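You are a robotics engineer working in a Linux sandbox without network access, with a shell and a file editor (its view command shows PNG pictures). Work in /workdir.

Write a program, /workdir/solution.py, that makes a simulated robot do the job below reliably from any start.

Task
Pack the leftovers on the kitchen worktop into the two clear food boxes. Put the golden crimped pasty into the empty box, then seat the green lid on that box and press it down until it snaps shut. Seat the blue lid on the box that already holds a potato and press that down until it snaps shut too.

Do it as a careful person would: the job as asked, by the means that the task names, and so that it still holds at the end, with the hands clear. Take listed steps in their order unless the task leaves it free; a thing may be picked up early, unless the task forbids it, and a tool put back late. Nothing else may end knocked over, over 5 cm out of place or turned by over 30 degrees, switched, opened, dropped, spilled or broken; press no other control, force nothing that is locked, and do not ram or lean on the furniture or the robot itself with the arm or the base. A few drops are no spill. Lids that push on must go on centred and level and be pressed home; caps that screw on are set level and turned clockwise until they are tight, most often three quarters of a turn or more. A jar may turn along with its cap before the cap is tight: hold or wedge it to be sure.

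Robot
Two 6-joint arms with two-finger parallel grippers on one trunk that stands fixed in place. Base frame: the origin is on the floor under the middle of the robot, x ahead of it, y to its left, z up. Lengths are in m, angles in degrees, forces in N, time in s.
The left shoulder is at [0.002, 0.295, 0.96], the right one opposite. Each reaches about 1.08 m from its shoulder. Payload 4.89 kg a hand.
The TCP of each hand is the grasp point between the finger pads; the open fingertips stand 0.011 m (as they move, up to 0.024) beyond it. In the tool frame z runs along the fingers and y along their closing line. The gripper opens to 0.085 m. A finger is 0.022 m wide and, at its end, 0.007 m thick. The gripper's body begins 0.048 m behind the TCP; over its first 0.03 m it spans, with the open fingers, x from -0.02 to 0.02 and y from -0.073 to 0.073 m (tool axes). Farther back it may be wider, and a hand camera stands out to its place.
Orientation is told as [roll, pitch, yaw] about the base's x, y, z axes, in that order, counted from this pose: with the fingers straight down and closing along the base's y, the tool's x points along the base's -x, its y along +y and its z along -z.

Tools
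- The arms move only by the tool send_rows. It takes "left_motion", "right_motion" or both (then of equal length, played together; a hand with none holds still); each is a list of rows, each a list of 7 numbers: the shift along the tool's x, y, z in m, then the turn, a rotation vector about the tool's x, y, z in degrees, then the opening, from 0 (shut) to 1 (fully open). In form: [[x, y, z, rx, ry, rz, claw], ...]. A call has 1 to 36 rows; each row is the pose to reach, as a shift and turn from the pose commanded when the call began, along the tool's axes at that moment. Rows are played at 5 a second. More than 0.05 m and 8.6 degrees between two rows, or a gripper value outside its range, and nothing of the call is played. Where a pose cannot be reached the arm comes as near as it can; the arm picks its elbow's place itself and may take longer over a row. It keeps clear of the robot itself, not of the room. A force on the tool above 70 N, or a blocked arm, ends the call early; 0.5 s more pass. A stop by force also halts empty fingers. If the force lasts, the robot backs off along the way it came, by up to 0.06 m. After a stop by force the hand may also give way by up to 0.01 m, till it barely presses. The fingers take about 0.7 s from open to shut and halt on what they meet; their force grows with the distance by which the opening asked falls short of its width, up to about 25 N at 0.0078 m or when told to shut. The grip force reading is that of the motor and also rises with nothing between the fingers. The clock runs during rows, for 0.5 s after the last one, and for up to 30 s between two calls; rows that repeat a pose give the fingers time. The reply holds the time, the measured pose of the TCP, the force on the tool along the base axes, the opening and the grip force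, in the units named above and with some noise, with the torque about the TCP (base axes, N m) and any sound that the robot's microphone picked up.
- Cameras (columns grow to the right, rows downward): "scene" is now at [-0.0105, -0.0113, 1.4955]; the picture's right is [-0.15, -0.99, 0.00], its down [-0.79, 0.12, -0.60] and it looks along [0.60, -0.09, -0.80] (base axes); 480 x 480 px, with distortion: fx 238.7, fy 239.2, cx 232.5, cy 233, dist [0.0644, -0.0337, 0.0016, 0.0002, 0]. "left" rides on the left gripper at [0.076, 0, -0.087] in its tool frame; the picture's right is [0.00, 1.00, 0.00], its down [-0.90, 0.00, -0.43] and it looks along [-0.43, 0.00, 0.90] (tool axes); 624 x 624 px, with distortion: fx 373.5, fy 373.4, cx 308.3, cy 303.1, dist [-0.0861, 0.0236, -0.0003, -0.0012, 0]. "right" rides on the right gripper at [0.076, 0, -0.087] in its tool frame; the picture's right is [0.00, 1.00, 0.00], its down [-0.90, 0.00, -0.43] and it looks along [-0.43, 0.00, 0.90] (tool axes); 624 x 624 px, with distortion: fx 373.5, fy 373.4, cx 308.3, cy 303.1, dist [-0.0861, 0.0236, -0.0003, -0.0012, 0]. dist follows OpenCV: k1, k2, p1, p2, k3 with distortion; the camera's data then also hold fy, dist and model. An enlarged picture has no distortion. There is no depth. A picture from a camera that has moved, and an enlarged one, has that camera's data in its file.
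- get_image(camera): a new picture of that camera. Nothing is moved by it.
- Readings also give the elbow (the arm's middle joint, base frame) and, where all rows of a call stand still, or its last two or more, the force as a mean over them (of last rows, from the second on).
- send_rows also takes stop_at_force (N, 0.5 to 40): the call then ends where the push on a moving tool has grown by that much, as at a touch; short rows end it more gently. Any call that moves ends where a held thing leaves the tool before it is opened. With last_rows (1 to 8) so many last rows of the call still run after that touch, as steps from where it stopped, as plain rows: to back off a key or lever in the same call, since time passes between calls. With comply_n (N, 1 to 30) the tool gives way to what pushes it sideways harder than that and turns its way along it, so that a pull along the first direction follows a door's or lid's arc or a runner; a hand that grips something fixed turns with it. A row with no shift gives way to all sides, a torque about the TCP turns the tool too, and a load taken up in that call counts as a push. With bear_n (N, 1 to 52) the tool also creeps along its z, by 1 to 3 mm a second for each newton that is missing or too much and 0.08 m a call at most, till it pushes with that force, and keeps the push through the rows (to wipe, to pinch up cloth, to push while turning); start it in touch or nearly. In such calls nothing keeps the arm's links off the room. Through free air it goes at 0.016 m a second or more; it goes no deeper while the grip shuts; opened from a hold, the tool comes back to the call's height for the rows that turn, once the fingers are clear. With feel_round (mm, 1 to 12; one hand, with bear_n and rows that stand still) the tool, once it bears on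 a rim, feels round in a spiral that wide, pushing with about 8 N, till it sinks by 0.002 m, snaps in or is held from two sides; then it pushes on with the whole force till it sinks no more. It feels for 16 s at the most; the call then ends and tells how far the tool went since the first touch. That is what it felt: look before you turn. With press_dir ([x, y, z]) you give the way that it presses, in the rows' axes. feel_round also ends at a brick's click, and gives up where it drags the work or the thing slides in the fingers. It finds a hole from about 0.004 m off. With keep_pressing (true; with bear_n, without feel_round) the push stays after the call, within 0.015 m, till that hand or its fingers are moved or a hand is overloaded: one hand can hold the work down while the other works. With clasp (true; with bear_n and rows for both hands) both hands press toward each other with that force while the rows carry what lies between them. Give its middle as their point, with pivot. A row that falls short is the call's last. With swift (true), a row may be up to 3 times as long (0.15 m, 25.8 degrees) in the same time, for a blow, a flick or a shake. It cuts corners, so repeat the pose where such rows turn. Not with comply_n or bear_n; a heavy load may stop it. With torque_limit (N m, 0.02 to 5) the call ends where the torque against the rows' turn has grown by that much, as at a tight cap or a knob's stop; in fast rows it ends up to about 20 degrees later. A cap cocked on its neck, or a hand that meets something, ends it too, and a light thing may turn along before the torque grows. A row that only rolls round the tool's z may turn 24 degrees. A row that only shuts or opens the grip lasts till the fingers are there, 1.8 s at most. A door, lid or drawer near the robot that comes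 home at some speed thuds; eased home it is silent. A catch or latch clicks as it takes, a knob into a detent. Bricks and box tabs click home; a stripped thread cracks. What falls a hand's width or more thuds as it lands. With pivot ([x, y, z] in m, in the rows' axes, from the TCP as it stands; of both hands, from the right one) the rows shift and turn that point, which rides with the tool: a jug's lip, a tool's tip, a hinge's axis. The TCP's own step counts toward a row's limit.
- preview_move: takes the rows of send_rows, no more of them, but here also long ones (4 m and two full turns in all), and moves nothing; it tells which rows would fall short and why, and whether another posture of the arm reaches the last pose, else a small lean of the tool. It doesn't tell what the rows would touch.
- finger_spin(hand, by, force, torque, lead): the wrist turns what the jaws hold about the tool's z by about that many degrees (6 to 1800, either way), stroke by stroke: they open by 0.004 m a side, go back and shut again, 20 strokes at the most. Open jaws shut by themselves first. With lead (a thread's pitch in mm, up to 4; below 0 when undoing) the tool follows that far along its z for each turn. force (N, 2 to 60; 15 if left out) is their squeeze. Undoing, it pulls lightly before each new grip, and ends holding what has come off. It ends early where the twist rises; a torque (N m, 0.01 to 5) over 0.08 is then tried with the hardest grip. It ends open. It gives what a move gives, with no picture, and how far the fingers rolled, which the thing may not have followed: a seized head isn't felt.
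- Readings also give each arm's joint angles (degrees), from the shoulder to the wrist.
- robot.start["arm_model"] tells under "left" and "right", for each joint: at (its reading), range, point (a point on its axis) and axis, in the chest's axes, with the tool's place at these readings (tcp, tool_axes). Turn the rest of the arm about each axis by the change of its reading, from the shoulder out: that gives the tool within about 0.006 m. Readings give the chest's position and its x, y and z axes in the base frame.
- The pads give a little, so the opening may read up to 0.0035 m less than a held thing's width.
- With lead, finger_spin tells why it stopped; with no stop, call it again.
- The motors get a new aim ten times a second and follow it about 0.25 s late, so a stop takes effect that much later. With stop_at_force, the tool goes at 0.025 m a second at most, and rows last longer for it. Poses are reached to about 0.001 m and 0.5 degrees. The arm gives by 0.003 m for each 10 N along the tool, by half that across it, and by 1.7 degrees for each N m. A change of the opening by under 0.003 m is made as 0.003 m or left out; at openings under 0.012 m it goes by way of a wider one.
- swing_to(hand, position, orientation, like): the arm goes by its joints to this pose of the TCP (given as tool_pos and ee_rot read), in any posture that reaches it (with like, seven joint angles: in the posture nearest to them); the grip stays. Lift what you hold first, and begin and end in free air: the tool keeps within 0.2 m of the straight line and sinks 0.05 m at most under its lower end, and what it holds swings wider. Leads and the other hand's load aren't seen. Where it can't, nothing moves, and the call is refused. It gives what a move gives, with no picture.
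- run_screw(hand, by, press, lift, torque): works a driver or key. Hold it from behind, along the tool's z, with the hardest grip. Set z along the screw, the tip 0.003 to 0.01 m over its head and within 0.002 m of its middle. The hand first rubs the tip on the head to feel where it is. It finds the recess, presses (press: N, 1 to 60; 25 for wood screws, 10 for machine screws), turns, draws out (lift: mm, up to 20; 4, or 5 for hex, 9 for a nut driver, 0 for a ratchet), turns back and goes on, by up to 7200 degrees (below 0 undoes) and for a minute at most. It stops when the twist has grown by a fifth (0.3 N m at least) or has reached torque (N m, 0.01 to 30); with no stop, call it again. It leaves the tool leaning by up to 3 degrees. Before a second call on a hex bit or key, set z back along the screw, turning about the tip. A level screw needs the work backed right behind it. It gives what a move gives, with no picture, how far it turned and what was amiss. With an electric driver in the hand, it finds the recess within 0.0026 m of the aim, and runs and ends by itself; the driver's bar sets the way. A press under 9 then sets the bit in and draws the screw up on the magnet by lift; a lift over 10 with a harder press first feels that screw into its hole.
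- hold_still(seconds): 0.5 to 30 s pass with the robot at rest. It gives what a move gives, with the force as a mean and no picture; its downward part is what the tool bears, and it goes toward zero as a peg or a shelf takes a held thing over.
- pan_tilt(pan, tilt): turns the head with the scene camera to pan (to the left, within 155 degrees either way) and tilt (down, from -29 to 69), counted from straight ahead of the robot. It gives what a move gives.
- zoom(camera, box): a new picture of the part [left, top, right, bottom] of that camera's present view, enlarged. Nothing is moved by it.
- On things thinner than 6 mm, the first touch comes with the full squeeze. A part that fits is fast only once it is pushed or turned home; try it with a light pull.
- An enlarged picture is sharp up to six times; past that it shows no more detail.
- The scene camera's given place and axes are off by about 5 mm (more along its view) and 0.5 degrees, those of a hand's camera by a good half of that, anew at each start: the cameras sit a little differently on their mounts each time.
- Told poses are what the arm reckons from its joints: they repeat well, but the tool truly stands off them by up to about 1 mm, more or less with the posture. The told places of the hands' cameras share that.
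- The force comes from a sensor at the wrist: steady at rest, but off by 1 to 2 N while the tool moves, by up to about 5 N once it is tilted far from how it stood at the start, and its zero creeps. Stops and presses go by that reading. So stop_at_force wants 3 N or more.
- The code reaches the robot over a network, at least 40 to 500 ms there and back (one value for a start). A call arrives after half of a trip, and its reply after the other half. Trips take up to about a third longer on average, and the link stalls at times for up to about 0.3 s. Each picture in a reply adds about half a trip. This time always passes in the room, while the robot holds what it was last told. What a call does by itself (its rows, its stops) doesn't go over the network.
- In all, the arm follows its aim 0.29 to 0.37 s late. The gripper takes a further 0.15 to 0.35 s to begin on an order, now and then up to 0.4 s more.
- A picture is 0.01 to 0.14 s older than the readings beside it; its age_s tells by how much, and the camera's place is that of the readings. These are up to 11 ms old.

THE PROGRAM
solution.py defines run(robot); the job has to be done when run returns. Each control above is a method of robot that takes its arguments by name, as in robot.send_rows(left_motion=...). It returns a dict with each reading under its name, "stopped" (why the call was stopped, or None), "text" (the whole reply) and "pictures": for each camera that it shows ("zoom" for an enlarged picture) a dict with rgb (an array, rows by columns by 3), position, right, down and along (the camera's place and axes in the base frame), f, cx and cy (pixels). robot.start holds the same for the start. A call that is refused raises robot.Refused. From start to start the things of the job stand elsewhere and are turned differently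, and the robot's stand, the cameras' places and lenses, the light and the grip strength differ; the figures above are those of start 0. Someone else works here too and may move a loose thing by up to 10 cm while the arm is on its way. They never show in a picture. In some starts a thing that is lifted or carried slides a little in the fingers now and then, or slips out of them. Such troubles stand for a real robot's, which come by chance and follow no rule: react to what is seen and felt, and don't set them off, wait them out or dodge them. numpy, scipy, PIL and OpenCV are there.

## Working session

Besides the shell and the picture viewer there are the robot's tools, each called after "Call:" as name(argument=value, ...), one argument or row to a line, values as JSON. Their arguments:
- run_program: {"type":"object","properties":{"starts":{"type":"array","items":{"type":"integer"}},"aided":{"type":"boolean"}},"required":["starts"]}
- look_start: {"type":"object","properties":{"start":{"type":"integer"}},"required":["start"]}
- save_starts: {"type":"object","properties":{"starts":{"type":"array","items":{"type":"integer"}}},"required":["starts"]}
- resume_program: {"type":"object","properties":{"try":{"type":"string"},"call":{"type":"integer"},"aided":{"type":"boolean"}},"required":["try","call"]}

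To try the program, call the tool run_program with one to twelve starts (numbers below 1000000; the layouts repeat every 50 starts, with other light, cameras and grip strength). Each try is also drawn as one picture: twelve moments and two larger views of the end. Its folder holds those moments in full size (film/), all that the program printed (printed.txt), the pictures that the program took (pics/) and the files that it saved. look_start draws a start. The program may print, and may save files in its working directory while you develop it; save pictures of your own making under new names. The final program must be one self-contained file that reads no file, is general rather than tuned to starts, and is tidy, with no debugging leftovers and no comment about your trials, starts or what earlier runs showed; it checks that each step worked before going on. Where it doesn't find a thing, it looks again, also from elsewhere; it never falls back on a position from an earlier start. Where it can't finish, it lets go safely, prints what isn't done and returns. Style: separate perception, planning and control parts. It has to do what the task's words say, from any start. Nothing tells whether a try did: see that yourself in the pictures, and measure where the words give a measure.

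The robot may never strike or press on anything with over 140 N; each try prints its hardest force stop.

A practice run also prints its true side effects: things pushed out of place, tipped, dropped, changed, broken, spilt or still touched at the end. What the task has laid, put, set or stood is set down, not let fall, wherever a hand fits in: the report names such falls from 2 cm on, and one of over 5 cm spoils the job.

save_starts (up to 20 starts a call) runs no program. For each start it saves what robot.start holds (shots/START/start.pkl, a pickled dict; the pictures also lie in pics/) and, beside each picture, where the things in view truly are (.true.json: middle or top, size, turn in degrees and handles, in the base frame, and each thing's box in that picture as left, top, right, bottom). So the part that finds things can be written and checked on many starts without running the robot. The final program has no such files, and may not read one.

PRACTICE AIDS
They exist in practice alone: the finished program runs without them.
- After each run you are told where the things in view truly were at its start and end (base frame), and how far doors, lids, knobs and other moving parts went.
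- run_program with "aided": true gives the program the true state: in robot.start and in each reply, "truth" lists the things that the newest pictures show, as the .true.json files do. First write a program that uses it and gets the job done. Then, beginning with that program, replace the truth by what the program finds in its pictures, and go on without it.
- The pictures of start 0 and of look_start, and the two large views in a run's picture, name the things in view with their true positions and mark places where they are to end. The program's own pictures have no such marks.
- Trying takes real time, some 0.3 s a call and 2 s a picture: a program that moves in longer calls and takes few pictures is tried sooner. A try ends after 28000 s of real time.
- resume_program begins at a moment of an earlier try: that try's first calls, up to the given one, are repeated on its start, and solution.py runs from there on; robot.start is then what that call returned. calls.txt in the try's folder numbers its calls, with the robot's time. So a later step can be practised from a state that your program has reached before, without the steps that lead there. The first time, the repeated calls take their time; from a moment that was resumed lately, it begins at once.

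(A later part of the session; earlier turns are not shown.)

```bash
cd /workdir && cat src/a_head.py src/b1_view.py
```

```text
"""Pack the pasty into the empty food box, then snap the green and the blue lid shut.

The file has four parts: shared geometry, perception (pictures to poses), planning (poses
to grasps and paths) and control (the arms and the steps of the job). Poses are 4 x 4
matrices in the base frame; lengths are in metres and angles in degrees.
"""
from dataclasses import dataclass
from functools import cache, partial
from itertools import combinations, cycle, product
from typing import NamedTuple

import cv2
import numpy as np
from scipy.ndimage import gaussian_filter1d
from scipy.optimize import least_squares
from scipy.spatial.transform import Rotation

# ======================================================================================
# Geometry
# ======================================================================================

WORKTOP = 0.93                  # standard height; every grasp feels for the true one
TRAVEL_HEIGHT = WORKTOP + 0.13  # of the TCP: loads clear the boxes, the wrist the cupboards

BOX_HEIGHT = 0.061              # a box's frame lies in the middle of its foot, x lengthwise
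BOX_HALF = (0.081, 0.045)
BOX_CORNER = 0.026

LID_HALF = (0.085, 0.049)       # a lid's frame lies in the middle of its top, x lengthwise
LID_HEIGHT = 0.027              # from its top to the ends of the tabs that it stands on
LID_SKIRT = 0.017
LID_RECESS = 0.004
LID_RIM_WIDTH = 0.012
LID_SEAT = BOX_HEIGHT + 0.0083  # height of a lid's top when it lies loose on a box

PASTY_WIDTH = 0.069             # its frame lies in the middle of its foot, y to the crimp

FULL_OPENING = 0.085
FINGER_HALF_WIDTH = 0.011
FINGERS_DOWN = np.diag([-1.0, 1.0, -1.0, 1.0])
HAND_CAMERA = np.array([0.076, 0.0, -0.087])


def shift(x=0.0, y=0.0, z=0.0):
    pose = np.eye(4)
    pose[:3, 3] = x, y, z
    return pose


def turn(x=0.0, y=0.0, z=0.0):
    """The pose that turns by a rotation vector."""
    pose = np.eye(4)
    pose[:3, :3] = cv2.Rodrigues(np.radians([x, y, z]))[0]
    return pose


def apply(pose, points):
    return np.asarray(points) @ pose[:3, :3].T + pose[:3, 3]


def relative(frame, pose):
    """The pose as seen from the frame."""
    return np.linalg.solve(frame, pose)


def at_height(pose, height):
    return shift(z=height - pose[2, 3]) @ pose


def yaw_of(pose):
    return np.degrees(np.arctan2(pose[1, 0] - pose[0, 1], pose[0, 0] + pose[1, 1]))


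def levelled(pose):
    """The level pose at the same place whose x points the same way."""
    return shift(*pose[:3, 3]) @ turn(z=np.degrees(np.arctan2(pose[1, 0], pose[0, 0])))


def tilt_of(pose):
    return np.degrees(np.arccos(np.clip(pose[2, 2], -1.0, 1.0)))


def slanted(pose):
    return 4.0 < tilt_of(pose) < 176.0


def overturned(pose):
    return pose[2, 2] < 0.0


def on_edge(pose):
    return 50.0 < tilt_of(pose) < 135.0


def rotation_vector(pose):
    return Rotation.from_matrix(pose[:3, :3]).as_rotvec(degrees=True)


def apart(first, second):
    """Level distance between two poses."""
    return np.linalg.norm(first[:2, 3] - second[:2, 3])


def fingertip_reach(gap):
    """How far the fingertips stand beyond the TCP: they swing on arcs as they close."""
    return -0.0335 + np.sqrt(0.0585 ** 2 - (gap / 2 - 0.0055) ** 2)


def fingertips(tool):
    """The point between the tips of nearly shut fingers."""
    return apply(tool, (0.0, 0.0, fingertip_reach(LID_RIM_WIDTH)))


def finger_solids(gap):
    """Corners of the two fingers and of their two linkages, in the tool's frame."""
    pad, tip = gap / 2, fingertip_reach(gap)
    finger = [(0.011, pad, tip), (0.011, pad + 0.007, tip), (0.007, pad + 0.015, tip - 0.012),
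              (0.014, pad + 0.019, tip - 0.05), (0.014, pad, tip - 0.05)]
    linkage = [(0.014, pad, tip - 0.038), (0.007, pad + 0.029, tip - 0.034),
               (0.007, 0.068, -0.058), (0.02, 0.05, -0.07), (0.02, min(pad, 0.03), -0.06)]
    return np.array([[(sx * x, sy * y, z) for x, y, z in part for sx in (1, -1)]
                     for part in (finger, linkage) for sy in (1, -1)])


def filled(corners):
    """The corners of a convex body together with the midpoints between them."""
    return ((corners[:, None] + corners) / 2).reshape(-1, 3)


def outside_box(points, box):
    """How far points lie outside the rim of a box as seen from above; negative inside."""
    beyond = abs(apply(np.linalg.inv(box), points)[:, :2]) - BOX_HALF + BOX_CORNER
    return np.linalg.norm(beyond.clip(0), axis=1) - BOX_CORNER


# ======================================================================================
# Perception
# ======================================================================================

class View:
    """A picture together with the camera that took it."""

    def __init__(self, rgb, pose, focal, centre, distortion=(0.0,) * 5):
        self.rgb, self.pose = rgb, pose
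        self.matrix = np.array([[focal[0], 0, centre[0]], [0, focal[1], centre[1]], [0, 0, 1.0]])
        self.distortion = np.array(distortion, float)
        self.hidden = np.zeros(rgb.shape[:2], np.uint8)

    @classmethod
    def of(cls, picture, correction=np.eye(4)):
        pose = shift(*picture["position"])
        axes = np.transpose([picture["right"], picture["down"], picture["along"]])
        pose[:3, :3] = Rotation.from_matrix(axes).as_matrix()
        return cls(np.asarray(picture["rgb"], np.uint8), pose @ correction,
                   (picture["f"], picture.get("fy", picture["f"])),
                   (picture["cx"], picture["cy"]), picture.get("dist", (0.0,) * 5))

    def project(self, points):
        local = (np.asarray(points) - self.pose[:3, 3]) @ self.pose[:3, :3]
        x, y = np.moveaxis(local[..., :2] / np.maximum(local[..., 2:], 0.005), -1, 0)
        k1, k2, p1, p2, k3 = self.distortion
        r2 = np.minimum(x * x + y * y, 2.0)
        radial = 1 + r2 * (k1 + r2 * (k2 + r2 * k3)) + 2 * (p1 * y + p2 * x)
        bent = np.stack([x * radial + p2 * r2, y * radial + p1 * r2], -1)
        return bent * self.matrix.diagonal()[:2] + self.matrix[:2, 2]

    def hide(self, points):
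        """Ignore what lies behind a convex body."""
        cover(self.hidden, self.project(points))

    def on_plane(self, pixels, height, correction=np.eye(4)):
        """Where the rays through the pixels meet a level plane."""
        pixels = np.asarray(pixels, float).reshape(-1, 1, 2)
        flat = cv2.undistortPoints(pixels, self.matrix, self.distortion).reshape(-1, 2)
        pose = self.pose @ correction
        rays = np.c_[flat, np.ones(len(flat))] @ pose[:3, :3].T
        return pose[:3, 3] + rays * ((height - pose[2, 3]) / rays[:, 2:])


def cover(mask, pixels):
    """Mark all that lies between the pixels, and a little more."""
    hull = cv2.convexHull(pixels.astype(np.int32))
    cv2.fillConvexPoly(mask, hull, 1)
    cv2.polylines(mask, [hull], True, 1, thickness=9)


def sample(image, pixels, outside=np.nan):
    return cv2.remap(image, np.asarray(pixels, np.float32), None, cv2.INTER_LINEAR,
                     borderValue=(outside,) * 3)


def mount_correction(views):
    """How a hand camera really sits: the worktop's speckles must agree between its views."""
    sift, matcher = cv2.SIFT_create(2500), cv2.BFMatcher(crossCheck=True)
    features = [sift.detectAndCompute(view.rgb, None) for view in views]
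    pairs = []
    for (one, (keys, codes)), (other, (other_keys, other_codes)) in combinations(
            zip(views, features), 2):
        pixels = np.array([(keys[match.queryIdx].pt, other_keys[match.trainIdx].pt)
                           for match in matcher.match(codes, other_codes)])
        misfit = one.on_plane(pixels[:, 0], WORKTOP) - other.on_plane(pixels[:, 1], WORKTOP)
        pixels = pixels[np.linalg.norm(misfit, axis=1) < 0.02]
        if len(pixels):
            pairs.append((one, other, pixels))

    def correction(values):
        return shift(*values[:3] / 1000) @ turn(*values[3:])

    def residuals(values):
        mount = correction(values)
        misfits = [(one.on_plane(pixels[:, 0], WORKTOP, mount)
                    - other.on_plane(pixels[:, 1], WORKTOP, mount))[:, :2].ravel() * 1000
                   for one, other, pixels in pairs]
        return np.concatenate([*misfits, values * np.repeat([0.05, 0.5], 3)])

    fit = least_squares(residuals, np.zeros(6), loss="soft_l1", f_scale=0.3)
    return correction(fit.x)
```

```bash
cd /workdir && cat src/b2_plan.py
```

```text
def ramp(values, low, high):
    return np.clip((values - low) / (high - low), 0, 1)


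class Overhead:
    """Views from one place, redrawn to scale on a level plane around a centre point."""

    def __init__(self, views, centre, half_size, scale):
        self.eye, self.height, self.scale = views[0].pose[:3, 3], centre[2], scale
        self.corner = np.asarray(centre[:2]) - half_size
        columns, rows = (2 * np.broadcast_to(half_size, 2) / scale).astype(int)
        x, y = np.meshgrid(np.arange(columns), np.arange(rows))
        ground = np.dstack([x * scale, y * scale, 0 * x]) + [*self.corner, self.height]
        self.rgb = np.full((rows, columns, 3), np.nan, np.float32)
        for view in views:
            shown = np.where(view.hidden[..., None], np.nan, view.rgb).astype(np.float32)
            drawn = sample(shown, view.project(ground))
            self.rgb = np.where(np.isnan(self.rgb), drawn, self.rgb)
        self.seen = ~np.isnan(self.rgb[..., 0])
        self.rgb = self.balanced(self.rgb)
        self.cues = {}

    def speckles(self, rgb):
        """The picture without the worktop's speckles, and their contrast."""
        coarse, fine = (cv2.GaussianBlur(rgb, (0, 0), size / self.scale) for size in (0.004, 0.001))
        return coarse, abs(fine - coarse)

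    def balanced(self, rgb):
        """Colours in which the worktop's speckles are grey and its white ones read 1."""
        coarse, contrast = self.speckles(rgb)
        busy = cv2.blur(np.nan_to_num(contrast.min(axis=2)), (round(0.02 / self.scale),) * 2)
        speckled = (busy >= np.percentile(busy[self.seen], 70)) & ~np.isnan(contrast[..., 0])
        cast, middle = np.median(contrast[speckled], axis=0), np.median(coarse[speckled], axis=0)
        rgb = (rgb - middle) * (cast.mean() / cast) + middle.mean()
        return np.nan_to_num(rgb / np.percentile(rgb[speckled], 90)).clip(0, None)

    def project(self, points):
        rays = np.asarray(points) - self.eye
        ground = self.eye[:2] + rays[..., :2] * (self.height - self.eye[2]) / rays[..., 2:]
        return (ground - self.corner) / self.scale

    def disc(self, radius):
        size = 2 * max(1, round(radius / self.scale)) + 1
        return cv2.getStructuringElement(cv2.MORPH_ELLIPSE, (size, size))

    def cue(self, colour):
        """A map that is about 1 higher on a thing of that colour than on the worktop."""
        if colour in self.cues:
            return self.cues[colour]
        rgb = cv2.GaussianBlur(self.rgb, (0, 0), 0.7)
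        red, green, blue = cv2.split(rgb)
        bright = np.maximum(np.maximum(red, green), blue)
        usable = cv2.erode(self.seen.astype(np.uint8), np.ones((5, 5))) > 0
        if colour == "clear":  # milky plastic veils the black speckles behind it
            cue = 3.0 * np.sqrt(rgb.min(axis=2) + 0.1)
        elif colour == "golden":
            cue = ramp((red - blue) / (bright + 0.1), 0.04, 0.2) * ramp(green, 0.3, 0.7)
            cue = cv2.morphologyEx(cue, cv2.MORPH_CLOSE, self.disc(0.003))
        else:
            own, other = (green, blue) if colour == "green" else (blue, green)
            cue = ramp((own - np.maximum(red, other)) / (bright + 0.2), 0.02, 0.18)
        self.cues[colour] = np.where(usable, cue, np.nan).astype(np.float32)
        return self.cues[colour]


class BareWorktop:
    """Where the worktop's speckles show, or nothing but the things of the job hides them."""

    def __init__(self, overhead, places):
        contrast = overhead.speckles(overhead.rgb)[1].min(axis=2)
        busy = cv2.medianBlur(np.uint8(np.clip(1000 * contrast, 0, 255)), 15)
        bare = np.uint8(busy > 0.28 * np.percentile(busy[overhead.seen], 85))
        for thing, place in places.items():
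            cover(bare, overhead.project(apply(place, thing.solid)))
        bare = cv2.morphologyEx(bare, cv2.MORPH_CLOSE, overhead.disc(0.005))
        inside, outside = (cv2.distanceTransform(part, cv2.DIST_L2, 3) for part in (bare, 1 - bare))
        self.overhead, self.distances = overhead, (inside - outside) * overhead.scale

    def margin(self, points):
        """How far points keep from clutter and edges, going by the ground under or behind them."""
        under = (points[:, :2] - self.overhead.corner) / self.overhead.scale
        behind = self.overhead.project(points)
        return sample(self.distances, [under, behind], outside=-0.1).max(axis=0).min()

    def crowding(self, points, room):
        """How much the points lack of having that much room."""
        return max(0.0, room - self.margin(points))


def rounded_ring(half_length, half_width, radius, height):
    angles = np.radians(np.linspace(0, 90, 7))
    x = half_length - radius + radius * np.cos(angles)
    y = half_width - radius + radius * np.sin(angles)
    return np.concatenate([np.c_[sx * x, sy * y, np.full(7, height)]
                           for sx, sy in product((1, -1), repeat=2)])


def half_moon(half_length, back, front, height):
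    angles = np.radians(np.linspace(0, 180, 19))
    return np.c_[half_length * np.cos(angles), back + (front - back) * np.sin(angles),
                 np.full(19, height)]


@dataclass(frozen=True, eq=False)
class Thing:
    """What one of the things of the job looks like."""
    name: str
    colour: str
    solid: np.ndarray       # corners of its convex shape
    rests: tuple            # poses in which it may lie over the origin, the usual one first
    widest: float = 0.0     # height of its widest part in its frame
    period: int = 180       # of its rotational symmetry
    ragged: float = 0.0     # how far its edge strays from that shape
    tab_tips: int = 0       # so many of the last corners stand out from the body on thin tabs

    def turned(self, start, end):
        """The least turn about the upright that makes it look at the start as at the end."""
        yaw = yaw_of(relative(levelled(start), levelled(end)))
        return (yaw + self.period / 2) % self.period - self.period / 2


BOX_SOLID = np.concatenate([rounded_ring(*BOX_HALF, BOX_CORNER, BOX_HEIGHT - 0.0015),
                            rounded_ring(0.071, 0.035, 0.016, 0.0)])
LID_SOLID = np.concatenate([rounded_ring(*LID_HALF, 0.030, -0.003),
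                            rounded_ring(*LID_HALF, 0.030, -LID_SKIRT),
                            list(product((-0.085, 0.085), (-0.025, 0.025), (-LID_HEIGHT,)))])
PASTY_SOLID = np.concatenate([half_moon(0.059, -0.0345, 0.035, 0.002),
                              half_moon(0.061, -0.035, 0.037, 0.009),
                              half_moon(0.050, -0.031, 0.028, 0.021),
                              half_moon(0.037, -0.025, 0.018, 0.030),
                              half_moon(0.023, -0.017, 0.007, 0.037)])

ON_THE_WORKTOP = shift(z=WORKTOP)
ACROSS_A_BOX = shift(z=WORKTOP + BOX_HEIGHT)
PASTY_RESTS = (ON_THE_WORKTOP, shift(z=WORKTOP + 0.033) @ turn(x=180.0), ACROSS_A_BOX)
ON_ITS_BACK = ON_THE_WORKTOP @ turn(x=180.0)
LID_RESTS = (shift(z=WORKTOP + LID_HEIGHT), shift(z=WORKTOP + LID_SEAT), ON_ITS_BACK)

PASTY = Thing("pasty", "golden", PASTY_SOLID, PASTY_RESTS, 0.009, period=360, ragged=0.002)
PASTY_BOX = Thing("box for the pasty", "clear", BOX_SOLID, (ON_THE_WORKTOP,), BOX_HEIGHT)
POTATO_BOX = Thing("box with the potato", "clear", BOX_SOLID, (ON_THE_WORKTOP,), BOX_HEIGHT)
GREEN_LID = Thing("green lid", "green", LID_SOLID, LID_RESTS, tab_tips=4)
BLUE_LID = Thing("blue lid", "blue", LID_SOLID, LID_RESTS, tab_tips=4)
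BOXES = (PASTY_BOX, POTATO_BOX)
LIDS = (GREEN_LID, BLUE_LID)


def silhouette(overhead, thing, pose, count):
    """Evenly spaced points of the shape that form its outline, and the outward normals there."""
    pixels = overhead.project(apply(pose, thing.solid))
    hull = cv2.convexHull(pixels.astype(np.float32), returnPoints=False)[:, 0]
    on_tab = hull >= len(pixels) - thing.tab_tips
    real_edges = on_tab == np.roll(on_tab, -1)
    start, end = hull[real_edges], np.roll(hull, -1)[real_edges]
    lengths = np.linalg.norm(pixels[end] - pixels[start], axis=1)
    along = (np.arange(count) + 0.5) * lengths.sum() / count
    side = np.searchsorted(lengths.cumsum(), along)
    left = ((lengths.cumsum()[side] - along) / lengths[side])[:, None]
    points = left * thing.solid[start[side]] + (1 - left) * thing.solid[end[side]]
    tangents = (pixels[end] - pixels[start])[side] / lengths[side, None]
    return points, tangents[:, ::-1] * [1, -1]


@dataclass
class Sighting:
    pose: np.ndarray
    support: float  # share of the outline that lies on an edge in the picture
    visible: float  # share of the outline that could be seen at all

    @property
    def agreement(self):
        return self.support / max(self.visible, 0.25)

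    @property
    def convincing(self):
        return self.agreement >= 0.66

    @property
    def glimpsed(self):
        """Too little shows to measure the thing by, but what shows does fit."""
        return self.visible < 0.33 and self.support >= self.visible / 2


NOTHING = Sighting(np.eye(4), 0.0, 0.0)

ON_THE_LEVEL = (20, 20, 0, 0, 0, 20)  # play along x, y, z in mm and about x, y, z in degrees
AT_ANY_SLANT = (20, 20, 20, 20, 20, 20)
HELD_BY_THE_RIM = (10, 0.1, 0.03, 10, 2, 0.1)
HELD_ACROSS = (10, 0.1, 0.03, 0.1, 10, 0.1)


def sunk(thing, pose):
    """How deep a thing's lowest corner would lie under the worktop."""
    return WORKTOP - apply(pose, thing.solid)[:, 2].min()


def lies_flat(thing, pose):
    """Whether a thing lies level on the worktop itself, either way up."""
    return not slanted(pose) and sunk(thing, pose) > -0.01


def fit_outline(overhead, thing, pose, play=ON_THE_LEVEL, pivot=(0.0, 0.0, 0.0), grounded=False):
    """Move a shape, with this much play about the pivot, till its outline lies on edges."""
    def moved(values):
        change = values[:6] * play
        there = pose @ shift(*(pivot + change[:3] / 1000)) @ turn(*change[3:]) @ shift(*-pivot)
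        return shift(z=sunk(thing, there)) @ there if grounded else there

    def misfit(values):
        travelled = (overhead.project(apply(moved(values), points)) - pixels) * normals
        swell = 2.5 * np.tanh(values[6])  # blur makes things look a little larger or smaller
        return travelled.sum(axis=2).mean(axis=1) + swell - edges

    def residuals(values):
        return np.r_[weights * span / 4 * np.arctan(misfit(values) / (span / 4)), values]

    pivot, best = np.asarray(pivot), np.zeros(7)
    for reach in (0.014, 0.007, 0.004, 0.0025):
        outline = silhouette(overhead, thing, moved(best), 512)
        points, normals = (part.reshape(64, 8, -1) for part in outline)
        pixels = overhead.project(apply(moved(best), points))
        span = max(3.0, reach / overhead.scale)
        edges, weights, visible = falling_edges(overhead.cue(thing.colour), pixels, normals, span)
        best = least_squares(residuals, best, method="lm", xtol=1e-4).x
    on_edge = abs(misfit(best)) < max(2.0, thing.ragged / overhead.scale)
    return Sighting(moved(best), np.mean(weights * on_edge), visible.mean())


def falling_edges(cue, pixels, normals, span):
    """For each piece of an outline: how far out the cue falls, how clearly, and if it is seen."""
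    blur, offsets = max(1.2, span / 5), np.arange(-2 * span, 2 * span, 0.25)
    across = pixels.reshape(-1, 1, 2) + offsets[:, None] * normals.reshape(-1, 1, 2)
    strips = sample(cue, across).reshape(*pixels.shape[:2], -1).min(axis=1)
    falls = -gaussian_filter1d(strips, 4 * blur, order=1, truncate=2.5) * 10 * blur
    visible = ~np.isnan(falls[:, len(offsets) // 2])
    falls = np.nan_to_num(falls) * (abs(offsets) <= span) * visible[:, None]
    return offsets[falls.argmax(axis=1)], ramp(falls.max(axis=1), 0.1, 0.4), visible


def search(overhead, thing, rest, tries=5):
    """The few places where the thing seems most likely to lie in this way."""
    cue = overhead.cue(thing.colour)
    smooth = cv2.morphologyEx(np.nan_to_num(cue, nan=9.0), cv2.MORPH_OPEN, overhead.disc(0.005))
    smooth[np.isnan(cue)] = np.nan
    margin, side = 0.008 / overhead.scale, 0.25 * (overhead.eye[2] - rest[2, 3])
    nudges = np.array(list(product(np.arange(-side / 2, side / 2, 0.008), repeat=2)))
    far_corner = overhead.corner + np.array(cue.shape[::-1]) * overhead.scale
    guesses = []
    for x, y, yaw in product(*map(np.arange, overhead.corner, far_corner, (side, side)),
                             range(0, thing.period, 12)):
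        pose = shift(x, y) @ turn(z=yaw) @ rest
        points, normals = silhouette(overhead, thing, pose, 32)
        pixels = overhead.project(apply(pose, points)) + nudges[:, None] / overhead.scale
        inside, outside = (sample(smooth, pixels + way * margin * normals) for way in (-1, 1))
        scores = np.clip(np.nan_to_num(inside - outside), -0.3, 0.8).mean(axis=1)
        guesses.append((scores.max(), shift(*nudges[scores.argmax()]) @ pose))
    guesses.sort(key=lambda guess: -guess[0])
    tried = []
    for _, pose in guesses:
        if all(apart(pose, old) > 0.04 or abs(thing.turned(pose, old)) > 120 for old in tried):
            tried.append(pose)
        if len(tried) == tries:
            break
    return [fit_outline(overhead, thing, pose) for pose in tried]


def best_of(sightings):
    return max(sightings, key=lambda sighting: sighting.support, default=NOTHING)


def fit_slanted(overhead, thing, guesses):
    """The best sighting of a thing that may lean on another, starting from rough guesses."""
    fit = partial(fit_outline, overhead, thing, play=AT_ANY_SLANT, grounded=thing is PASTY)
    sightings = []
    for pose in guesses:
        sight = pose[:3, 3] - overhead.eye
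        rough = fit(shift(*sight * max(0.0, sunk(thing, pose)) / sight[2]) @ pose)
        sighting = fit(rough.pose)
        sighting.support -= 0.01 * max(0.0, sunk(thing, sighting.pose)) / overhead.scale
        sightings.append(sighting)
    return best_of(sightings)


def food_in(overhead, box):
    """How golden the middle of a box looks."""
    spots = overhead.project(apply(box, rounded_ring(0.015, 0.008, 0.008, 0.04)))
    red, _, blue = np.nan_to_num(sample(overhead.rgb, spots[None])).mean(axis=(0, 1))
    return red - blue


def recognise_box(overhead, box, places):
    """The boxes are told apart by their last places or, at first, by their contents."""
    sightings = search(overhead, box, ON_THE_WORKTOP)
    if box in places:
        return best_of(sighting for sighting in sightings
                       if box is min(BOXES, key=lambda other: apart(places[other], sighting.pose)))
    first = best_of(sightings)
    second = best_of(sighting for sighting in sightings if apart(sighting.pose, first.pose) > 0.08)
    pair = sorted((first, second), key=lambda sighting: food_in(overhead, sighting.pose))
    return pair[BOXES.index(box)] if second.support > 0.5 else NOTHING


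def recognise(overhead, thing, rests, places):
    """The best sighting of a thing, slanted only where that fits clearly better."""
    if thing in BOXES:
        return recognise_box(overhead, thing, places)
    sightings = [best_of(search(overhead, thing, rest)) for rest in rests]
    level = best_of(sightings)
    if level.agreement >= 0.85:
        return level
    slants = [turn(x=-40), turn(), turn(x=40)]
    aslant = fit_slanted(overhead, thing, level.pose @ slants)
    if thing in LIDS and aslant.support > 0.2:  # its outline is nearly the same either way up
        upright = best_of(sighting for sighting in sightings if not overturned(sighting.pose))
        flipped = aslant.pose @ shift(z=-LID_SKIRT) @ turn(x=180.0)
        aslant = best_of([aslant, fit_slanted(overhead, thing, [flipped, *upright.pose @ slants])])
        if aslant.agreement < 0.8:
            return level
    return aslant if aslant.support > level.support + 0.1 else level
```

```bash
cd /workdir && cat src/c_plan.py
```

```text
# ======================================================================================
# Planning
# ======================================================================================

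HOVER = 0.025        # the last of every approach goes straight down
RIM_OPENING = 0.03   # with which the fingers straddle a lid's rim


class Posture(NamedTuple):
    heading: float  # of the upright plane in which the arm lies
    spare: float    # reach that is left over
    height: float   # of the wrist
    twist: float    # of the hand


class ArmModel:
    """Closed-form posture of one arm, elbow up, with lengths from the robot's own model."""

    REACH_MARGIN = 0.006
    TWIST_MARGIN = 8.0

    def __init__(self, model, chest):
        points = np.array(model["point"])
        self.shoulder = points[0] + chest
        self.inward = -np.sign(self.shoulder[1])
        across, wrist_axis, hand_axis = np.array(model["axis"])[[1, 5, 6]]
        links = np.diff(points[2:5], axis=0)
        self.reach = np.linalg.norm(np.cross(links, across), axis=1).sum() - self.REACH_MARGIN
        self.offset = abs((points[6] - points[0]) @ across)
        self.wrist = abs((points[6] - points[4]) @ wrist_axis)
        self.hand = abs((model["tcp"] - points[5]) @ hand_axis)
        self.twist_limit = model["range"][6][1] - self.TWIST_MARGIN
        self.ceiling = TRAVEL_HEIGHT + self.hand + 0.008
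        self.bumps = []      # postures in which the arm has met something
        self.snags = []      # places that the fingertips could not get down to
        self.worktop = None  # its bare part, once that has been seen

    def posture(self, pose):
        axis = pose[:3, 2]
        centre = pose[:3, 3] - self.hand * axis - self.shoulder
        sidestep = np.arcsin(min(1.0, self.offset / np.hypot(*centre[:2])))
        heading = np.arctan2(centre[1], centre[0]) - self.inward * sidestep
        normal = np.array([-np.sin(heading), np.cos(heading), 0.0])
        link = np.cross(axis, normal)
        link /= np.linalg.norm(link)
        wrist = centre - self.wrist * link - self.inward * self.offset * normal
        twist = np.arctan2(-pose[:3, 1] @ link, -pose[:3, 0] @ link)
        return Posture(np.degrees(heading), self.reach - np.linalg.norm(wrist),
                       self.shoulder[2] + wrist[2], np.degrees(twist))

    def strain(self, pose):
        """Cost of a pose: infinite out of reach, high with the forearm low, high or swung out."""
        heading, spare, height, twist = self.posture(pose)
        blocked = any(abs(heading - bump.heading) < 3.0 and height < bump.height + 0.015
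                      for bump in self.bumps)
        if blocked or spare < 0 or abs(twist) > self.twist_limit:
            return np.inf
        outward = max(0.0, -self.inward * heading - 7.0)
        low = max(0.0, WORKTOP + 0.21 - height)
        if low and self.worktop:
            wrist = shift(*self.shoulder[:2], height) @ turn(z=heading) @ shift(self.reach - spare)
            underside = apply(wrist, [(-back, 0.0, -0.05) for back in (0.0, 0.05, 0.1, 0.15)])
            low *= 1.0 + 50.0 * self.worktop.crowding(underside, 0.05)
        cramped = max(0.0, 0.02 - spare) + low
        reared = max(0.0, height - pose[2, 3] + TRAVEL_HEIGHT - self.ceiling)
        return 2.0 * outward + 200.0 * (cramped + reared) + abs(twist) / 90.0 + self.reach - spare

    def snagged(self, pose):
        return any(np.linalg.norm(fingertips(pose) - snag) < 0.016 for snag in self.snags)

    def drawn_in(self, pose, spare=0.002):
        """The pose, shifted toward the shoulder and down as far as it takes to reach it with the
        wrist under the cupboards."""
        inward = self.shoulder[:2] - pose[:2, 3]
        step = shift(*(0.004 * inward / np.linalg.norm(inward)))
        for _ in range(150):
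            if self.posture(pose).spare > spare:
                break
            pose = step @ pose
        return shift(z=min(0.0, self.ceiling - self.posture(pose).height)) @ pose

    def rest_pose(self):
        """High up: out of the head's view of the worktop and above the other arm's wrist."""
        return shift(0.37, -self.inward * 0.21, 1.44) @ FINGERS_DOWN

    def above(self, spot):
        """An easy pose at the travel height over a spot, or as near to it as the arm gets."""
        pose = self.drawn_in(at_height(spot, TRAVEL_HEIGHT) @ FINGERS_DOWN, spare=0.05)
        return pose @ turn(z=-self.posture(pose).heading)

    def path(self, start, end, step):
        """Poses on the straight line from start to end that stay within the wrist's range."""
        leans, yaws = [], []
        for pose in (start, end):
            upright = pose @ FINGERS_DOWN
            heading = self.posture(pose).heading
            yaws.append(heading + (yaw_of(upright) - heading + 180.0) % 360.0 - 180.0)
            leans.append(rotation_vector(upright @ turn(z=-yaws[-1])))
        way = end[:3, 3] - start[:3, 3]
        angle = abs(yaws[1] - yaws[0]) + np.linalg.norm(leans[1] - leans[0])
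        count = max(1, int(np.ceil(max(np.linalg.norm(way) / step, angle / min(8.0, 1000 * step)))))
        return [shift(*(start[:3, 3] + part * way))
                @ turn(*(leans[0] + part * (leans[1] - leans[0])))
                @ turn(z=yaws[0] + part * (yaws[1] - yaws[0])) @ FINGERS_DOWN
                for part in np.arange(1, count + 1) / count]


def viewpoint(model, target):
    """A tool pose from which the hand's camera sees the whole target, lying crosswise."""
    options = []
    for flip, lean in product((90.0, -90.0), (0.0, 10.0, 20.0, 30.0, 40.0)):
        outward = target[:2, 3] - model.shoulder[:2]
        outward /= np.linalg.norm(outward)
        facing = turn(z=yaw_of(target) + flip)
        if lean > 10.0:
            facing = turn(z=np.degrees(np.arctan2(outward[1], outward[0])))
        pose = turn(lean * outward[1], -lean * outward[0]) @ facing @ FINGERS_DOWN
        pose = at_height(pose, TRAVEL_HEIGHT)
        camera, sight = apply(pose, HAND_CAMERA), pose[:3, :3] @ [-0.18, 0.0, 1.0]
        seen = camera + sight * (target[2, 3] - camera[2]) / sight[2]
        pose = shift(*(target[:2, 3] - seen[:2])) @ pose
        reached = model.drawn_in(pose)
        options.append((model.strain(reached) + 0.3 * lean + 300.0 * apart(pose, reached), reached))
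    return min(options, key=lambda option: option[0])[1]


def calibration_viewpoints(model, spot):
    """Tool poses, turned against each other, that look down on the same patch."""
    return [model.above(spot) @ turn(z=yaw) @ shift(x=back, z=drop)
            for yaw, back, drop in ((80.0, -0.02, 0.0), (0.0, 0.02, 0.03), (0.0, -0.04, 0.0),
                                    (-80.0, -0.02, 0.0))]


def pinch(gap, flip, pitch):
    """A tool pose that pinches along y over the origin, its lowest corner at height zero."""
    pose = turn(y=pitch) @ turn(z=flip) @ FINGERS_DOWN
    low_side = -np.clip(1.5 * pose[2, 0], -1.0, 1.0)
    middle = apply(pose, [low_side * FINGER_HALF_WIDTH, 0.0, fingertip_reach(gap)])
    lowest = apply(pose, finger_solids(gap)[0])[:, 2].min()
    return shift(-middle[0], -middle[1], -lowest) @ pose


def lean_of(tool):
    return tilt_of(tool @ FINGERS_DOWN)


def footprint(thing, place):
    """The level frame on the worktop under the middle of a thing, however it lies."""
    frame = at_height(levelled(place), WORKTOP)
    corners = apply(relative(frame, place), thing.solid)[:, :2]
    return frame @ shift(*(corners.min(axis=0) + corners.max(axis=0)) / 2)


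def laid_flat(thing, place, spot):
    """The pose of a thing that is laid on the worktop at a spot, with the same side up."""
    pose = levelled(spot) @ turn(x=180.0 * overturned(place))
    return shift(z=sunk(thing, pose)) @ pose


def by_the_tab(end, flip, pitch):
    """A hold on one of the tabs of a lid that lies on its back."""
    tab = turn(x=180.0) @ shift(end * (LID_HALF[0] - 0.001), 0.0, 0.01)
    return tab @ turn(z=90.0) @ pinch(0.0, flip, pitch)


def backed(lid, grasp, places):
    """Whether a lid has firm ground under a grasp, so that a touch there does not tip it."""
    if sunk(lid, places[lid]) > -0.01:
        return not slanted(places[lid])
    overhang = min(outside_box([fingertips(grasp)], places[box])[0] for box in BOXES)
    return overhang < (0.0 if slanted(places[lid]) else 0.008)


def rim_spots():
    """Frames at the foot of a lid's rim, y across it, with the costs of holding it there."""
    length, width = np.subtract(LID_HALF, LID_RIM_WIDTH / 2)
    for side in (1, -1):
        yield shift(side * length, 0.0, -LID_RECESS) @ turn(z=90.0), 10.0
        for along in (0.0, -0.02, 0.02, -0.04, 0.04):
            yield shift(along, side * width, -LID_RECESS), 200.0 * abs(along)


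def grasps_on(thing, places):
    """Tool poses that grip a thing, with their costs; leaning or off-centre, they reach farther."""
    place = places[thing]
    for flip, pitch in product((0, 180), range(-30, 31, 6)):
        if thing in LIDS and overturned(place):
            yield from ((place @ by_the_tab(end, flip, pitch), 0.0) for end in (1, -1))
        elif thing in LIDS:
            for spot, cost in rim_spots():
                grasp = place @ spot @ pinch(LID_RIM_WIDTH, flip, pitch)
                yield grasp, cost + 15.0 * (not backed(thing, grasp, places))
        elif not slanted(place):
            base = apply(place, (0.0, 0.0, PASTY.widest))[2] - PASTY.widest
            tips = WORKTOP if base < WORKTOP + 0.005 else base + 0.0025
            yield at_height(footprint(PASTY, place), tips) @ pinch(PASTY_WIDTH, flip, pitch), 0.0


def obstacles(places, thing):
    """The tops of the boxes and lids around a thing."""
    return [at_height(levelled(pose), apply(pose, other.solid)[:, 2].max() + 0.0035)
            for other, pose in places.items() if other not in (thing, PASTY)]


@cache
def finger_points(gap):
    return np.unique(np.concatenate([filled(solid) for solid in finger_solids(gap)]), axis=0)


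def in_the_way(tops, points, margin):
    return any((outside_box(points[points[:, 2] < top[2, 3]], top) < margin).any() for top in tops)


def access_cost(model, tool, gap, tops=()):
    """Cost of coming down on a pose: infinite if it is out of reach or a top is in the way."""
    hand = apply(tool, finger_points(gap))
    if in_the_way(tops, hand, 0.004):
        return np.inf
    if hand[:, 2].min() < WORKTOP or apply(tool, HAND_CAMERA)[2] < WORKTOP + BOX_HEIGHT + 0.025:
        return np.inf
    return max(model.strain(tool), model.strain(shift(z=HOVER) @ tool)) + 0.25 * lean_of(tool)


def hub_of(places):
    """The middle of the things: by way of it the hands miss the taller clutter around them."""
    return shift(*np.mean([pose[:3, 3] for pose in places.values()], axis=0))


def hooked(seat, hold, aside, roll, depth):
    """The tool's pose with a lid tipped about its held side, that deep over the box's rim."""
    side = np.sign(hold[1, 3])
    hinge = shift(0.0, side * BOX_HALF[1], -LID_SKIRT)
    lift = BOX_HEIGHT + LID_SKIRT - LID_SEAT - depth
    tipped = hinge @ turn(x=-side * roll) @ relative(hinge, hold)
    return seat @ shift(0.0, side * aside, lift) @ tipped


def peek_pose(thing, seat, hold):
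    """A tool pose from which the camera sees the box past the load; a lid has to keep aside."""
    if thing is PASTY:
        return shift(z=HOVER) @ seat @ hold
    return seat @ shift(y=-0.065 * np.sign(hold[1, 3]), z=LID_HEIGHT + 0.005) @ hold


def best_seat(model, thing, hold, box, places):
    """The cost and the pose of the easier of the two ways round to let a thing go at a box."""
    options = []
    for half_turn in (0, 180):
        seat = places[box] @ shift(z=BOX_HEIGHT if thing is PASTY else LID_SEAT) @ turn(z=half_turn)
        cost = abs(yaw_of(relative(levelled(places[thing]), seat))) / 90.0
        if thing is PASTY:
            seat = seat @ relative(footprint(PASTY, places[PASTY]), places[PASTY])
            tools = [seat @ hold]
        else:
            tools = [hooked(seat, hold, 0.008, 9.0, 0.003), hooked(seat, hold, -0.005, 0.0, 0.003)]
            cost += 40.0 * apart(seat @ shift(y=-hold[1, 3]), hub_of(places))
        cost += max(access_cost(model, tool, 0.0) + 0.1 * lean_of(tool) for tool in tools)
        options.append((cost, seat))
    return min(options, key=lambda option: option[0])


class Transfer(NamedTuple):
    cost: float = np.inf
    side: str = ""
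    grasp: np.ndarray = None
    hold: np.ndarray = None  # the tool's pose in the thing's frame


def plan_grasp(models, thing, places, working, later_cost):
    """The best arm and grasp for a thing and for what follows; the working arm is preferred."""
    tops = obstacles(places, thing)
    gap = FULL_OPENING if thing is PASTY else RIM_OPENING
    options = [Transfer()]
    for (side, model), (grasp, cost) in product(models.items(), grasps_on(thing, places)):
        cost += access_cost(model, grasp, gap, tops) + 1.5 * (side != working)
        if np.isfinite(cost) and not model.snagged(grasp):
            hold = relative(places[thing], grasp)
            options.append(Transfer(cost + later_cost(model, hold), side, grasp, hold))
    return min(options, key=lambda option: option.cost)


def plan_transfer(models, thing, box, places, working):
    """How a thing goes best to its box; it has to be gripped crosswise for that."""
    def seating_cost(model, hold):
        return best_seat(model, thing, hold, box, places)[0] if abs(hold[1, 1]) > 0.7 else np.inf

    return plan_grasp(models, thing, places, working, seating_cost)


def plan_slide(models, lid, way, places, working):
    """How a lid, alone or with its box, is best gripped to be taken along a way."""
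    return plan_grasp(models, lid, places, working,
                      lambda model, hold: access_cost(model, way @ places[lid] @ hold, RIM_OPENING))


def plan_laying(models, lid, home, places, working):
    """Which way round to lay a lid that leans or lies on something back at its home, and how."""
    back = np.linalg.inv(places[lid])
    options = [(spot, plan_slide(models, lid, spot @ back, places, working))
               for spot in (home, home @ turn(z=180.0))]
    return min(options, key=lambda option: option[1].cost)


def turning_over(lid, hold, count):
    """Poses, seen from where it lay on its back, of a lid that is turned about its length just
    clear of the worktop, till it will tip over onto the same spot."""
    way, poses = np.sign(hold[1, 2]), []
    for part in np.linspace(0.0, 1.0, count):
        pose = shift(y=-way * part * LID_HALF[1]) @ turn(x=way * part * 114.0)
        poses.append(shift(z=-sunk(lid, ON_ITS_BACK @ pose) - 0.003) @ pose)
    return np.array(poses)


@cache
def ways_to_turn(lid):
    """The holds that begin with the camera on top, with the tool's poses and the points swept."""
    wrist = [rounded_ring(0.04, 0.04, 0.04, -back)[::3] for back in np.arange(0.08, 0.27, 0.03)]
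    camera = HAND_CAMERA + list(product((-0.022, 0.022), repeat=3))
    hand = np.concatenate([*finger_solids(RIM_OPENING), *wrist, camera])
    ways = []
    for end, (flip, pitch) in product((1, -1), ((0, 62.0), (180, -62.0))):
        hold = by_the_tab(end, flip, pitch)
        poses = turning_over(lid, hold, 5)
        body = np.concatenate([lid.solid, lid.solid * (0.3, 1.0, 1.0), apply(hold, hand)])
        ways.append((hold, poses[::2] @ hold, np.concatenate([apply(at, body) for at in poses])))
    return ways


def plan_turn(models, lid, places, worktop, margin):
    """The best arm and hold to turn over a lid where it lies on its back."""
    place, tops, options = places[lid], obstacles(places, lid), [Transfer()]
    corners = apply(place, lid.solid)
    if not lies_flat(lid, place) or worktop.margin(corners) < margin + 0.02:
        return Transfer()
    for hold, tools, swept in ways_to_turn(lid):
        tools, swept = place @ tools, apply(place, swept)
        low = swept[swept[:, 2] < WORKTOP + BOX_HEIGHT]
        if in_the_way(tops, swept - (0.0, 0.0, 0.005), margin) or worktop.margin(low) < margin:
            continue
        crowding = 100.0 * worktop.crowding(swept, 0.05) + 40.0 * worktop.crowding(corners, 0.09)
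        for side, model in models.items():
            cost = crowding + max(map(model.strain, tools))
            if cost < 14.0 - 300.0 * margin:
                options.append(Transfer(cost, side, place @ hold, hold))
    return min(options, key=lambda option: option.cost)


def plan_clearing(models, lid, places, worktop, working):
    """Where to take a lid that lies on its back, to have room for turning it over, and how."""
    lying = at_height(levelled(places[lid]), 0.0) @ ON_ITS_BACK
    middle, steps = (hub_of(places) - lying)[:2, 3], np.arange(-0.3, 0.31, 0.03)
    spots = [shift(*middle + (x, y)) @ lying @ turn(z=yaw)
             for x, y, yaw in product(steps, steps, range(-90, 90, 12))]
    costs = [plan_turn(models, lid, {**places, lid: spot}, worktop, 0.02).cost
             + 5.0 * apart(spot, lying) for spot in spots]
    for best in np.argsort(costs)[:20]:
        carry = plan_slide(models, lid, spots[best] @ np.linalg.inv(places[lid]), places, working)
        if np.isfinite(costs[best] + carry.cost):
            return spots[best], carry
    return None, Transfer()


class Stroke(NamedTuple):
    cost: float = np.inf
    side: str = ""
    opening: float = 0.0
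    start: np.ndarray = None
    way: np.ndarray = None


def stances(thing, frame, corners):
    """Ways to set the fingers that move a thing along the frame's x, with openings and costs.
    A lid is drawn by its recess. Behind the pasty, spread fingers keep it on course, while shut
    ones pass closer by a box when edge on, and take the forearm aside when tipped sideways."""
    ahead, _, up = apply(np.linalg.inv(frame), corners).T
    for pitch in range(-20, 41, 10):
        if thing in LIDS:
            recess = shift(ahead.max() - 0.026, 0.0, LID_HEIGHT - LID_RECESS)
            yield from ((frame @ recess @ pinch(0.0, flip, pitch), 0.0, 0.0) for flip in (0, 180))
            continue
        spread = product([0.04], (0, 180), [0], [0.0], [0.0])
        edge_on = product([0.0], (90, -90), [0], (0.0, -0.01, 0.01, -0.02, 0.02), [10.0])
        tipped = product([0.0], (0, 180), (-30, -20, 20, 30), [0.0], [12.0])
        for opening, flip, roll, aside, cost in (*spread, *edge_on, *tipped):
            clearance = 0.004 + 0.0001 * abs(roll)
            fingers = shift(z=clearance) @ turn(x=roll) @ pinch(opening, flip, pitch)
            front, _, height = apply(fingers, finger_points(opening)).T[..., None]
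            behind = (front - ahead)[height < up + 0.003].max() + 0.006
            yield frame @ shift(-behind, aside) @ fingers, opening, cost + 200.0 * abs(aside)


def plan_stroke(models, thing, box, places, worktop, working):
    """How to shift a thing that lies too far away, or too near another, till it can be gripped."""
    foot, tops = footprint(thing, places[thing]), obstacles(places, thing)
    corners = apply(places[thing], thing.solid)
    body = filled(corners[cv2.convexHull(np.float32(corners[:, :2]), returnPoints=False)[:, 0]])
    if thing in LIDS:
        headings, distances = yaw_of(foot) + np.arange(0, 360, 90), (0.02, 0.04)
    elif on_edge(places[thing]):  # a push from the domed side tips it onto its foot
        footward = np.degrees(np.arctan2(-places[thing][1, 2], -places[thing][0, 2]))
        headings, distances = footward + np.arange(-60, 61, 15), (0.06, 0.09)
    else:
        headings, distances = yaw_of(places[box]) + np.arange(0, 360, 15), (0.03, 0.06, 0.09, 0.12)

    def room(way):
        return min(outside_box(body + way, top).min() for top in tops)

    best = Stroke()
    for heading in headings:
        frame = shift(*foot[:3, 3]) @ turn(z=heading)
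        for distance in distances:
            ways = np.outer(np.linspace(0.0, distance, 5), frame[:3, 0])
            if min(map(room, ways)) < min(0.005, room(0.0) - 0.002):
                break
            shifted = {**places, thing: shift(*ways[-1]) @ at_height(foot, thing.rests[0][2, 3])}
            then = plan_transfer(models, thing, box, shifted, working).cost + 30.0 * distance
            then += sum(400.0 * worktop.crowding(body + way, 0.045) for way in ways[2::2])
            if then >= best.cost:
                continue
            for side, (start, opening, cost) in product(models, stances(thing, frame, corners)):
                cost += 800.0 * worktop.crowding(apply(start, finger_points(opening)), 0.02)
                cost += then + max(access_cost(models[side], shift(*way) @ start, opening, tops)
                                   for way in ways)
                if cost < best.cost and not models[side].snagged(start):
                    best = Stroke(cost, side, opening, start, ways[-1])
    return best


def plan_toppling(model, pasty, box, tool):
    """The start and the way of a stroke that tips over a pasty that stands on edge in its box."""
    corners = apply(relative(box, pasty), PASTY.solid)
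    along, aside, _ = corners[corners[:, 2].argmax()]
    first, last = aside + np.sign(aside) * 0.024, -np.sign(aside) * 0.015
    start = plan_poke(model, box @ shift(along, first, BOX_HEIGHT + 0.0015), tool)
    return start, (last - first) * box[:3, 1]


def plan_poke(model, spot, tool):
    """A tool pose with the tips of the shut fingers on a spot, turned little from now."""
    options = [spot @ turn(z=yaw) @ pinch(0.0, 0, pitch)
               for yaw, pitch in product(range(0, 360, 15), range(-30, 31, 5))]
    return min(options, key=lambda pose: access_cost(model, pose, 0.0)
               + np.linalg.norm(rotation_vector(relative(tool, pose))) / 60.0)
```

```bash
cd /workdir && cat src/d_arm.py
```

```text
# ======================================================================================
# Control
# ======================================================================================

class Setback(Exception):
    """A step did not turn out as planned; the graver that is, the less often it is begun anew."""

    def __init__(self, reason, gravity=1):
        super().__init__(reason)
        self.gravity = gravity


class Arm:
    """Moves one hand; every call starts from the pose that was last measured."""

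    def __init__(self, robot, side):
        self.robot, self.side = robot, side
        self.reply = robot.start
        self.model = ArmModel(robot.start["arm_model"][side], robot.start["chest position"])
        self.opening = FULL_OPENING
        self.snapped = False  # whether a snap has been heard since this was last cleared

    def reading(self, name):
        return np.asarray(self.reply[f"{self.side}_{name}"])

    @property
    def pose(self):
        pose = shift(*self.reading("tool_pos"))
        pose[:3, :3] = Rotation.from_euler("xyz", self.reading("ee_rot"), degrees=True).as_matrix()
        return pose @ FINGERS_DOWN

    @property
    def gap(self):
        return float(self.reading("finger_gap"))

    @property
    def holding(self):
        return self.reading("grasp_force") > 1.5 and self.gap > 0.0005

    @property
    def raised(self):
        return self.pose[2, 3] > TRAVEL_HEIGHT + 0.05

    def height_over(self, pose):
        return self.pose[2, 3] - pose[2, 3]

    def distance_to(self, pose):
        return np.linalg.norm(self.pose[:3, 3] - pose[:3, 3])

    def _send(self, steps, openings, **options):
        rows = [[*map(float, step[:3, 3]), *map(float, rotation_vector(step)),
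                 float(np.clip(opening / FULL_OPENING, 0.0, 1.0))]
                for step, opening in zip(steps, openings)]
        self.reply = self.robot.send_rows(**{f"{self.side}_motion": rows}, **options)
        self.snapped |= "snap" in (self.reply.get("heard") or "")
        return self.reply["stopped"]

    def follow(self, poses, **options):
        """Play the poses; returns why the robot stopped early, or None."""
        origin = self.pose
        for first in range(0, len(poses), 36):
            part = poses[first:first + 36]
            stopped = self._send([relative(origin, pose) for pose in part],
                                 [self.opening] * len(part), **options)
            if "leant on" in self.reply["text"]:
                self.model.bumps.append(self.model.posture(self.pose))
                return "the arm brushed against something"
            if stopped:
                return stopped
            if "out of reach" in self.reply["text"]:
                return "a pose was out of reach"
            origin = part[-1]
        return None

    def move(self, *waypoints, step=0.04):
        """Go by the waypoints and come to rest at the last."""
        poses = [self.pose]
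        for waypoint in waypoints:
            poses += self.model.path(poses[-1], waypoint, step)
        stopped = self.follow(poses[1:] + poses[-1:])
        if stopped:
            raise Setback(stopped)

    def settle(self, goal):
        """Go a short way and correct what the joints' friction leaves undone."""
        for _ in range(3):
            self.move(goal, step=0.01)
            if self.distance_to(goal) < 0.0004:
                break

    def rise(self):
        self.move(shift(z=HOVER) @ self.pose, step=0.005)

    def travel(self, goal, step=0.04, height=TRAVEL_HEIGHT):
        """Go up to the height, across, and down to the goal. Where the forearm would come low
        enough to meet the clutter, it is lowered bit by bit."""
        start, end = (self.model.drawn_in(at_height(pose, height)) for pose in (self.pose, goal))
        across = map(self.model.drawn_in, self.model.path(start, end, 0.95 * step))
        lifts = np.arange(WORKTOP + 0.2 - self.model.posture(goal).height, 0.0, -0.004)
        stops = [self.model.drawn_in(shift(z=lift) @ goal) for lift in lifts] + [goal]
        self.move(start, *across, stops[0], step=step)
        for stop in stops[1:]:
            self.move(stop)

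    def feel(self, goal, step=0.0015, force=3.0):
        """Creep toward the goal; True if something stopped the hand, twice at one place."""
        touched_at = None
        for _ in range(8):
            poses = self.model.path(self.pose, goal, step)
            stopped = self.follow(poses, stop_at_force=force)
            if not stopped:
                return False
            if "as much as was asked" not in stopped:
                raise Setback(stopped)
            if touched_at is not None and self.distance_to(touched_at) < 0.0007:
                return True
            touched_at, step = self.pose, min(step, 0.001)
        return True

    def grip(self, *openings):
        """Drive the fingers through the openings while the arm holds still."""
        openings = openings + openings[-1:] * 2
        self.opening = openings[-1]
        self._send([np.eye(4)] * len(openings), openings)

    def press(self, limit):
        """Press down harder and harder till something snaps, up to the limit."""
        rest = self.reading("wrist_force")[2]
        for _ in range(15):
            step = relative(self.pose, shift(z=-0.001) @ self.pose)
            stopped = self._send([step, step @ step, step @ step @ step], [self.opening] * 3)
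            if self.snapped or stopped or self.reading("wrist_force")[2] - rest > limit:
                break
```

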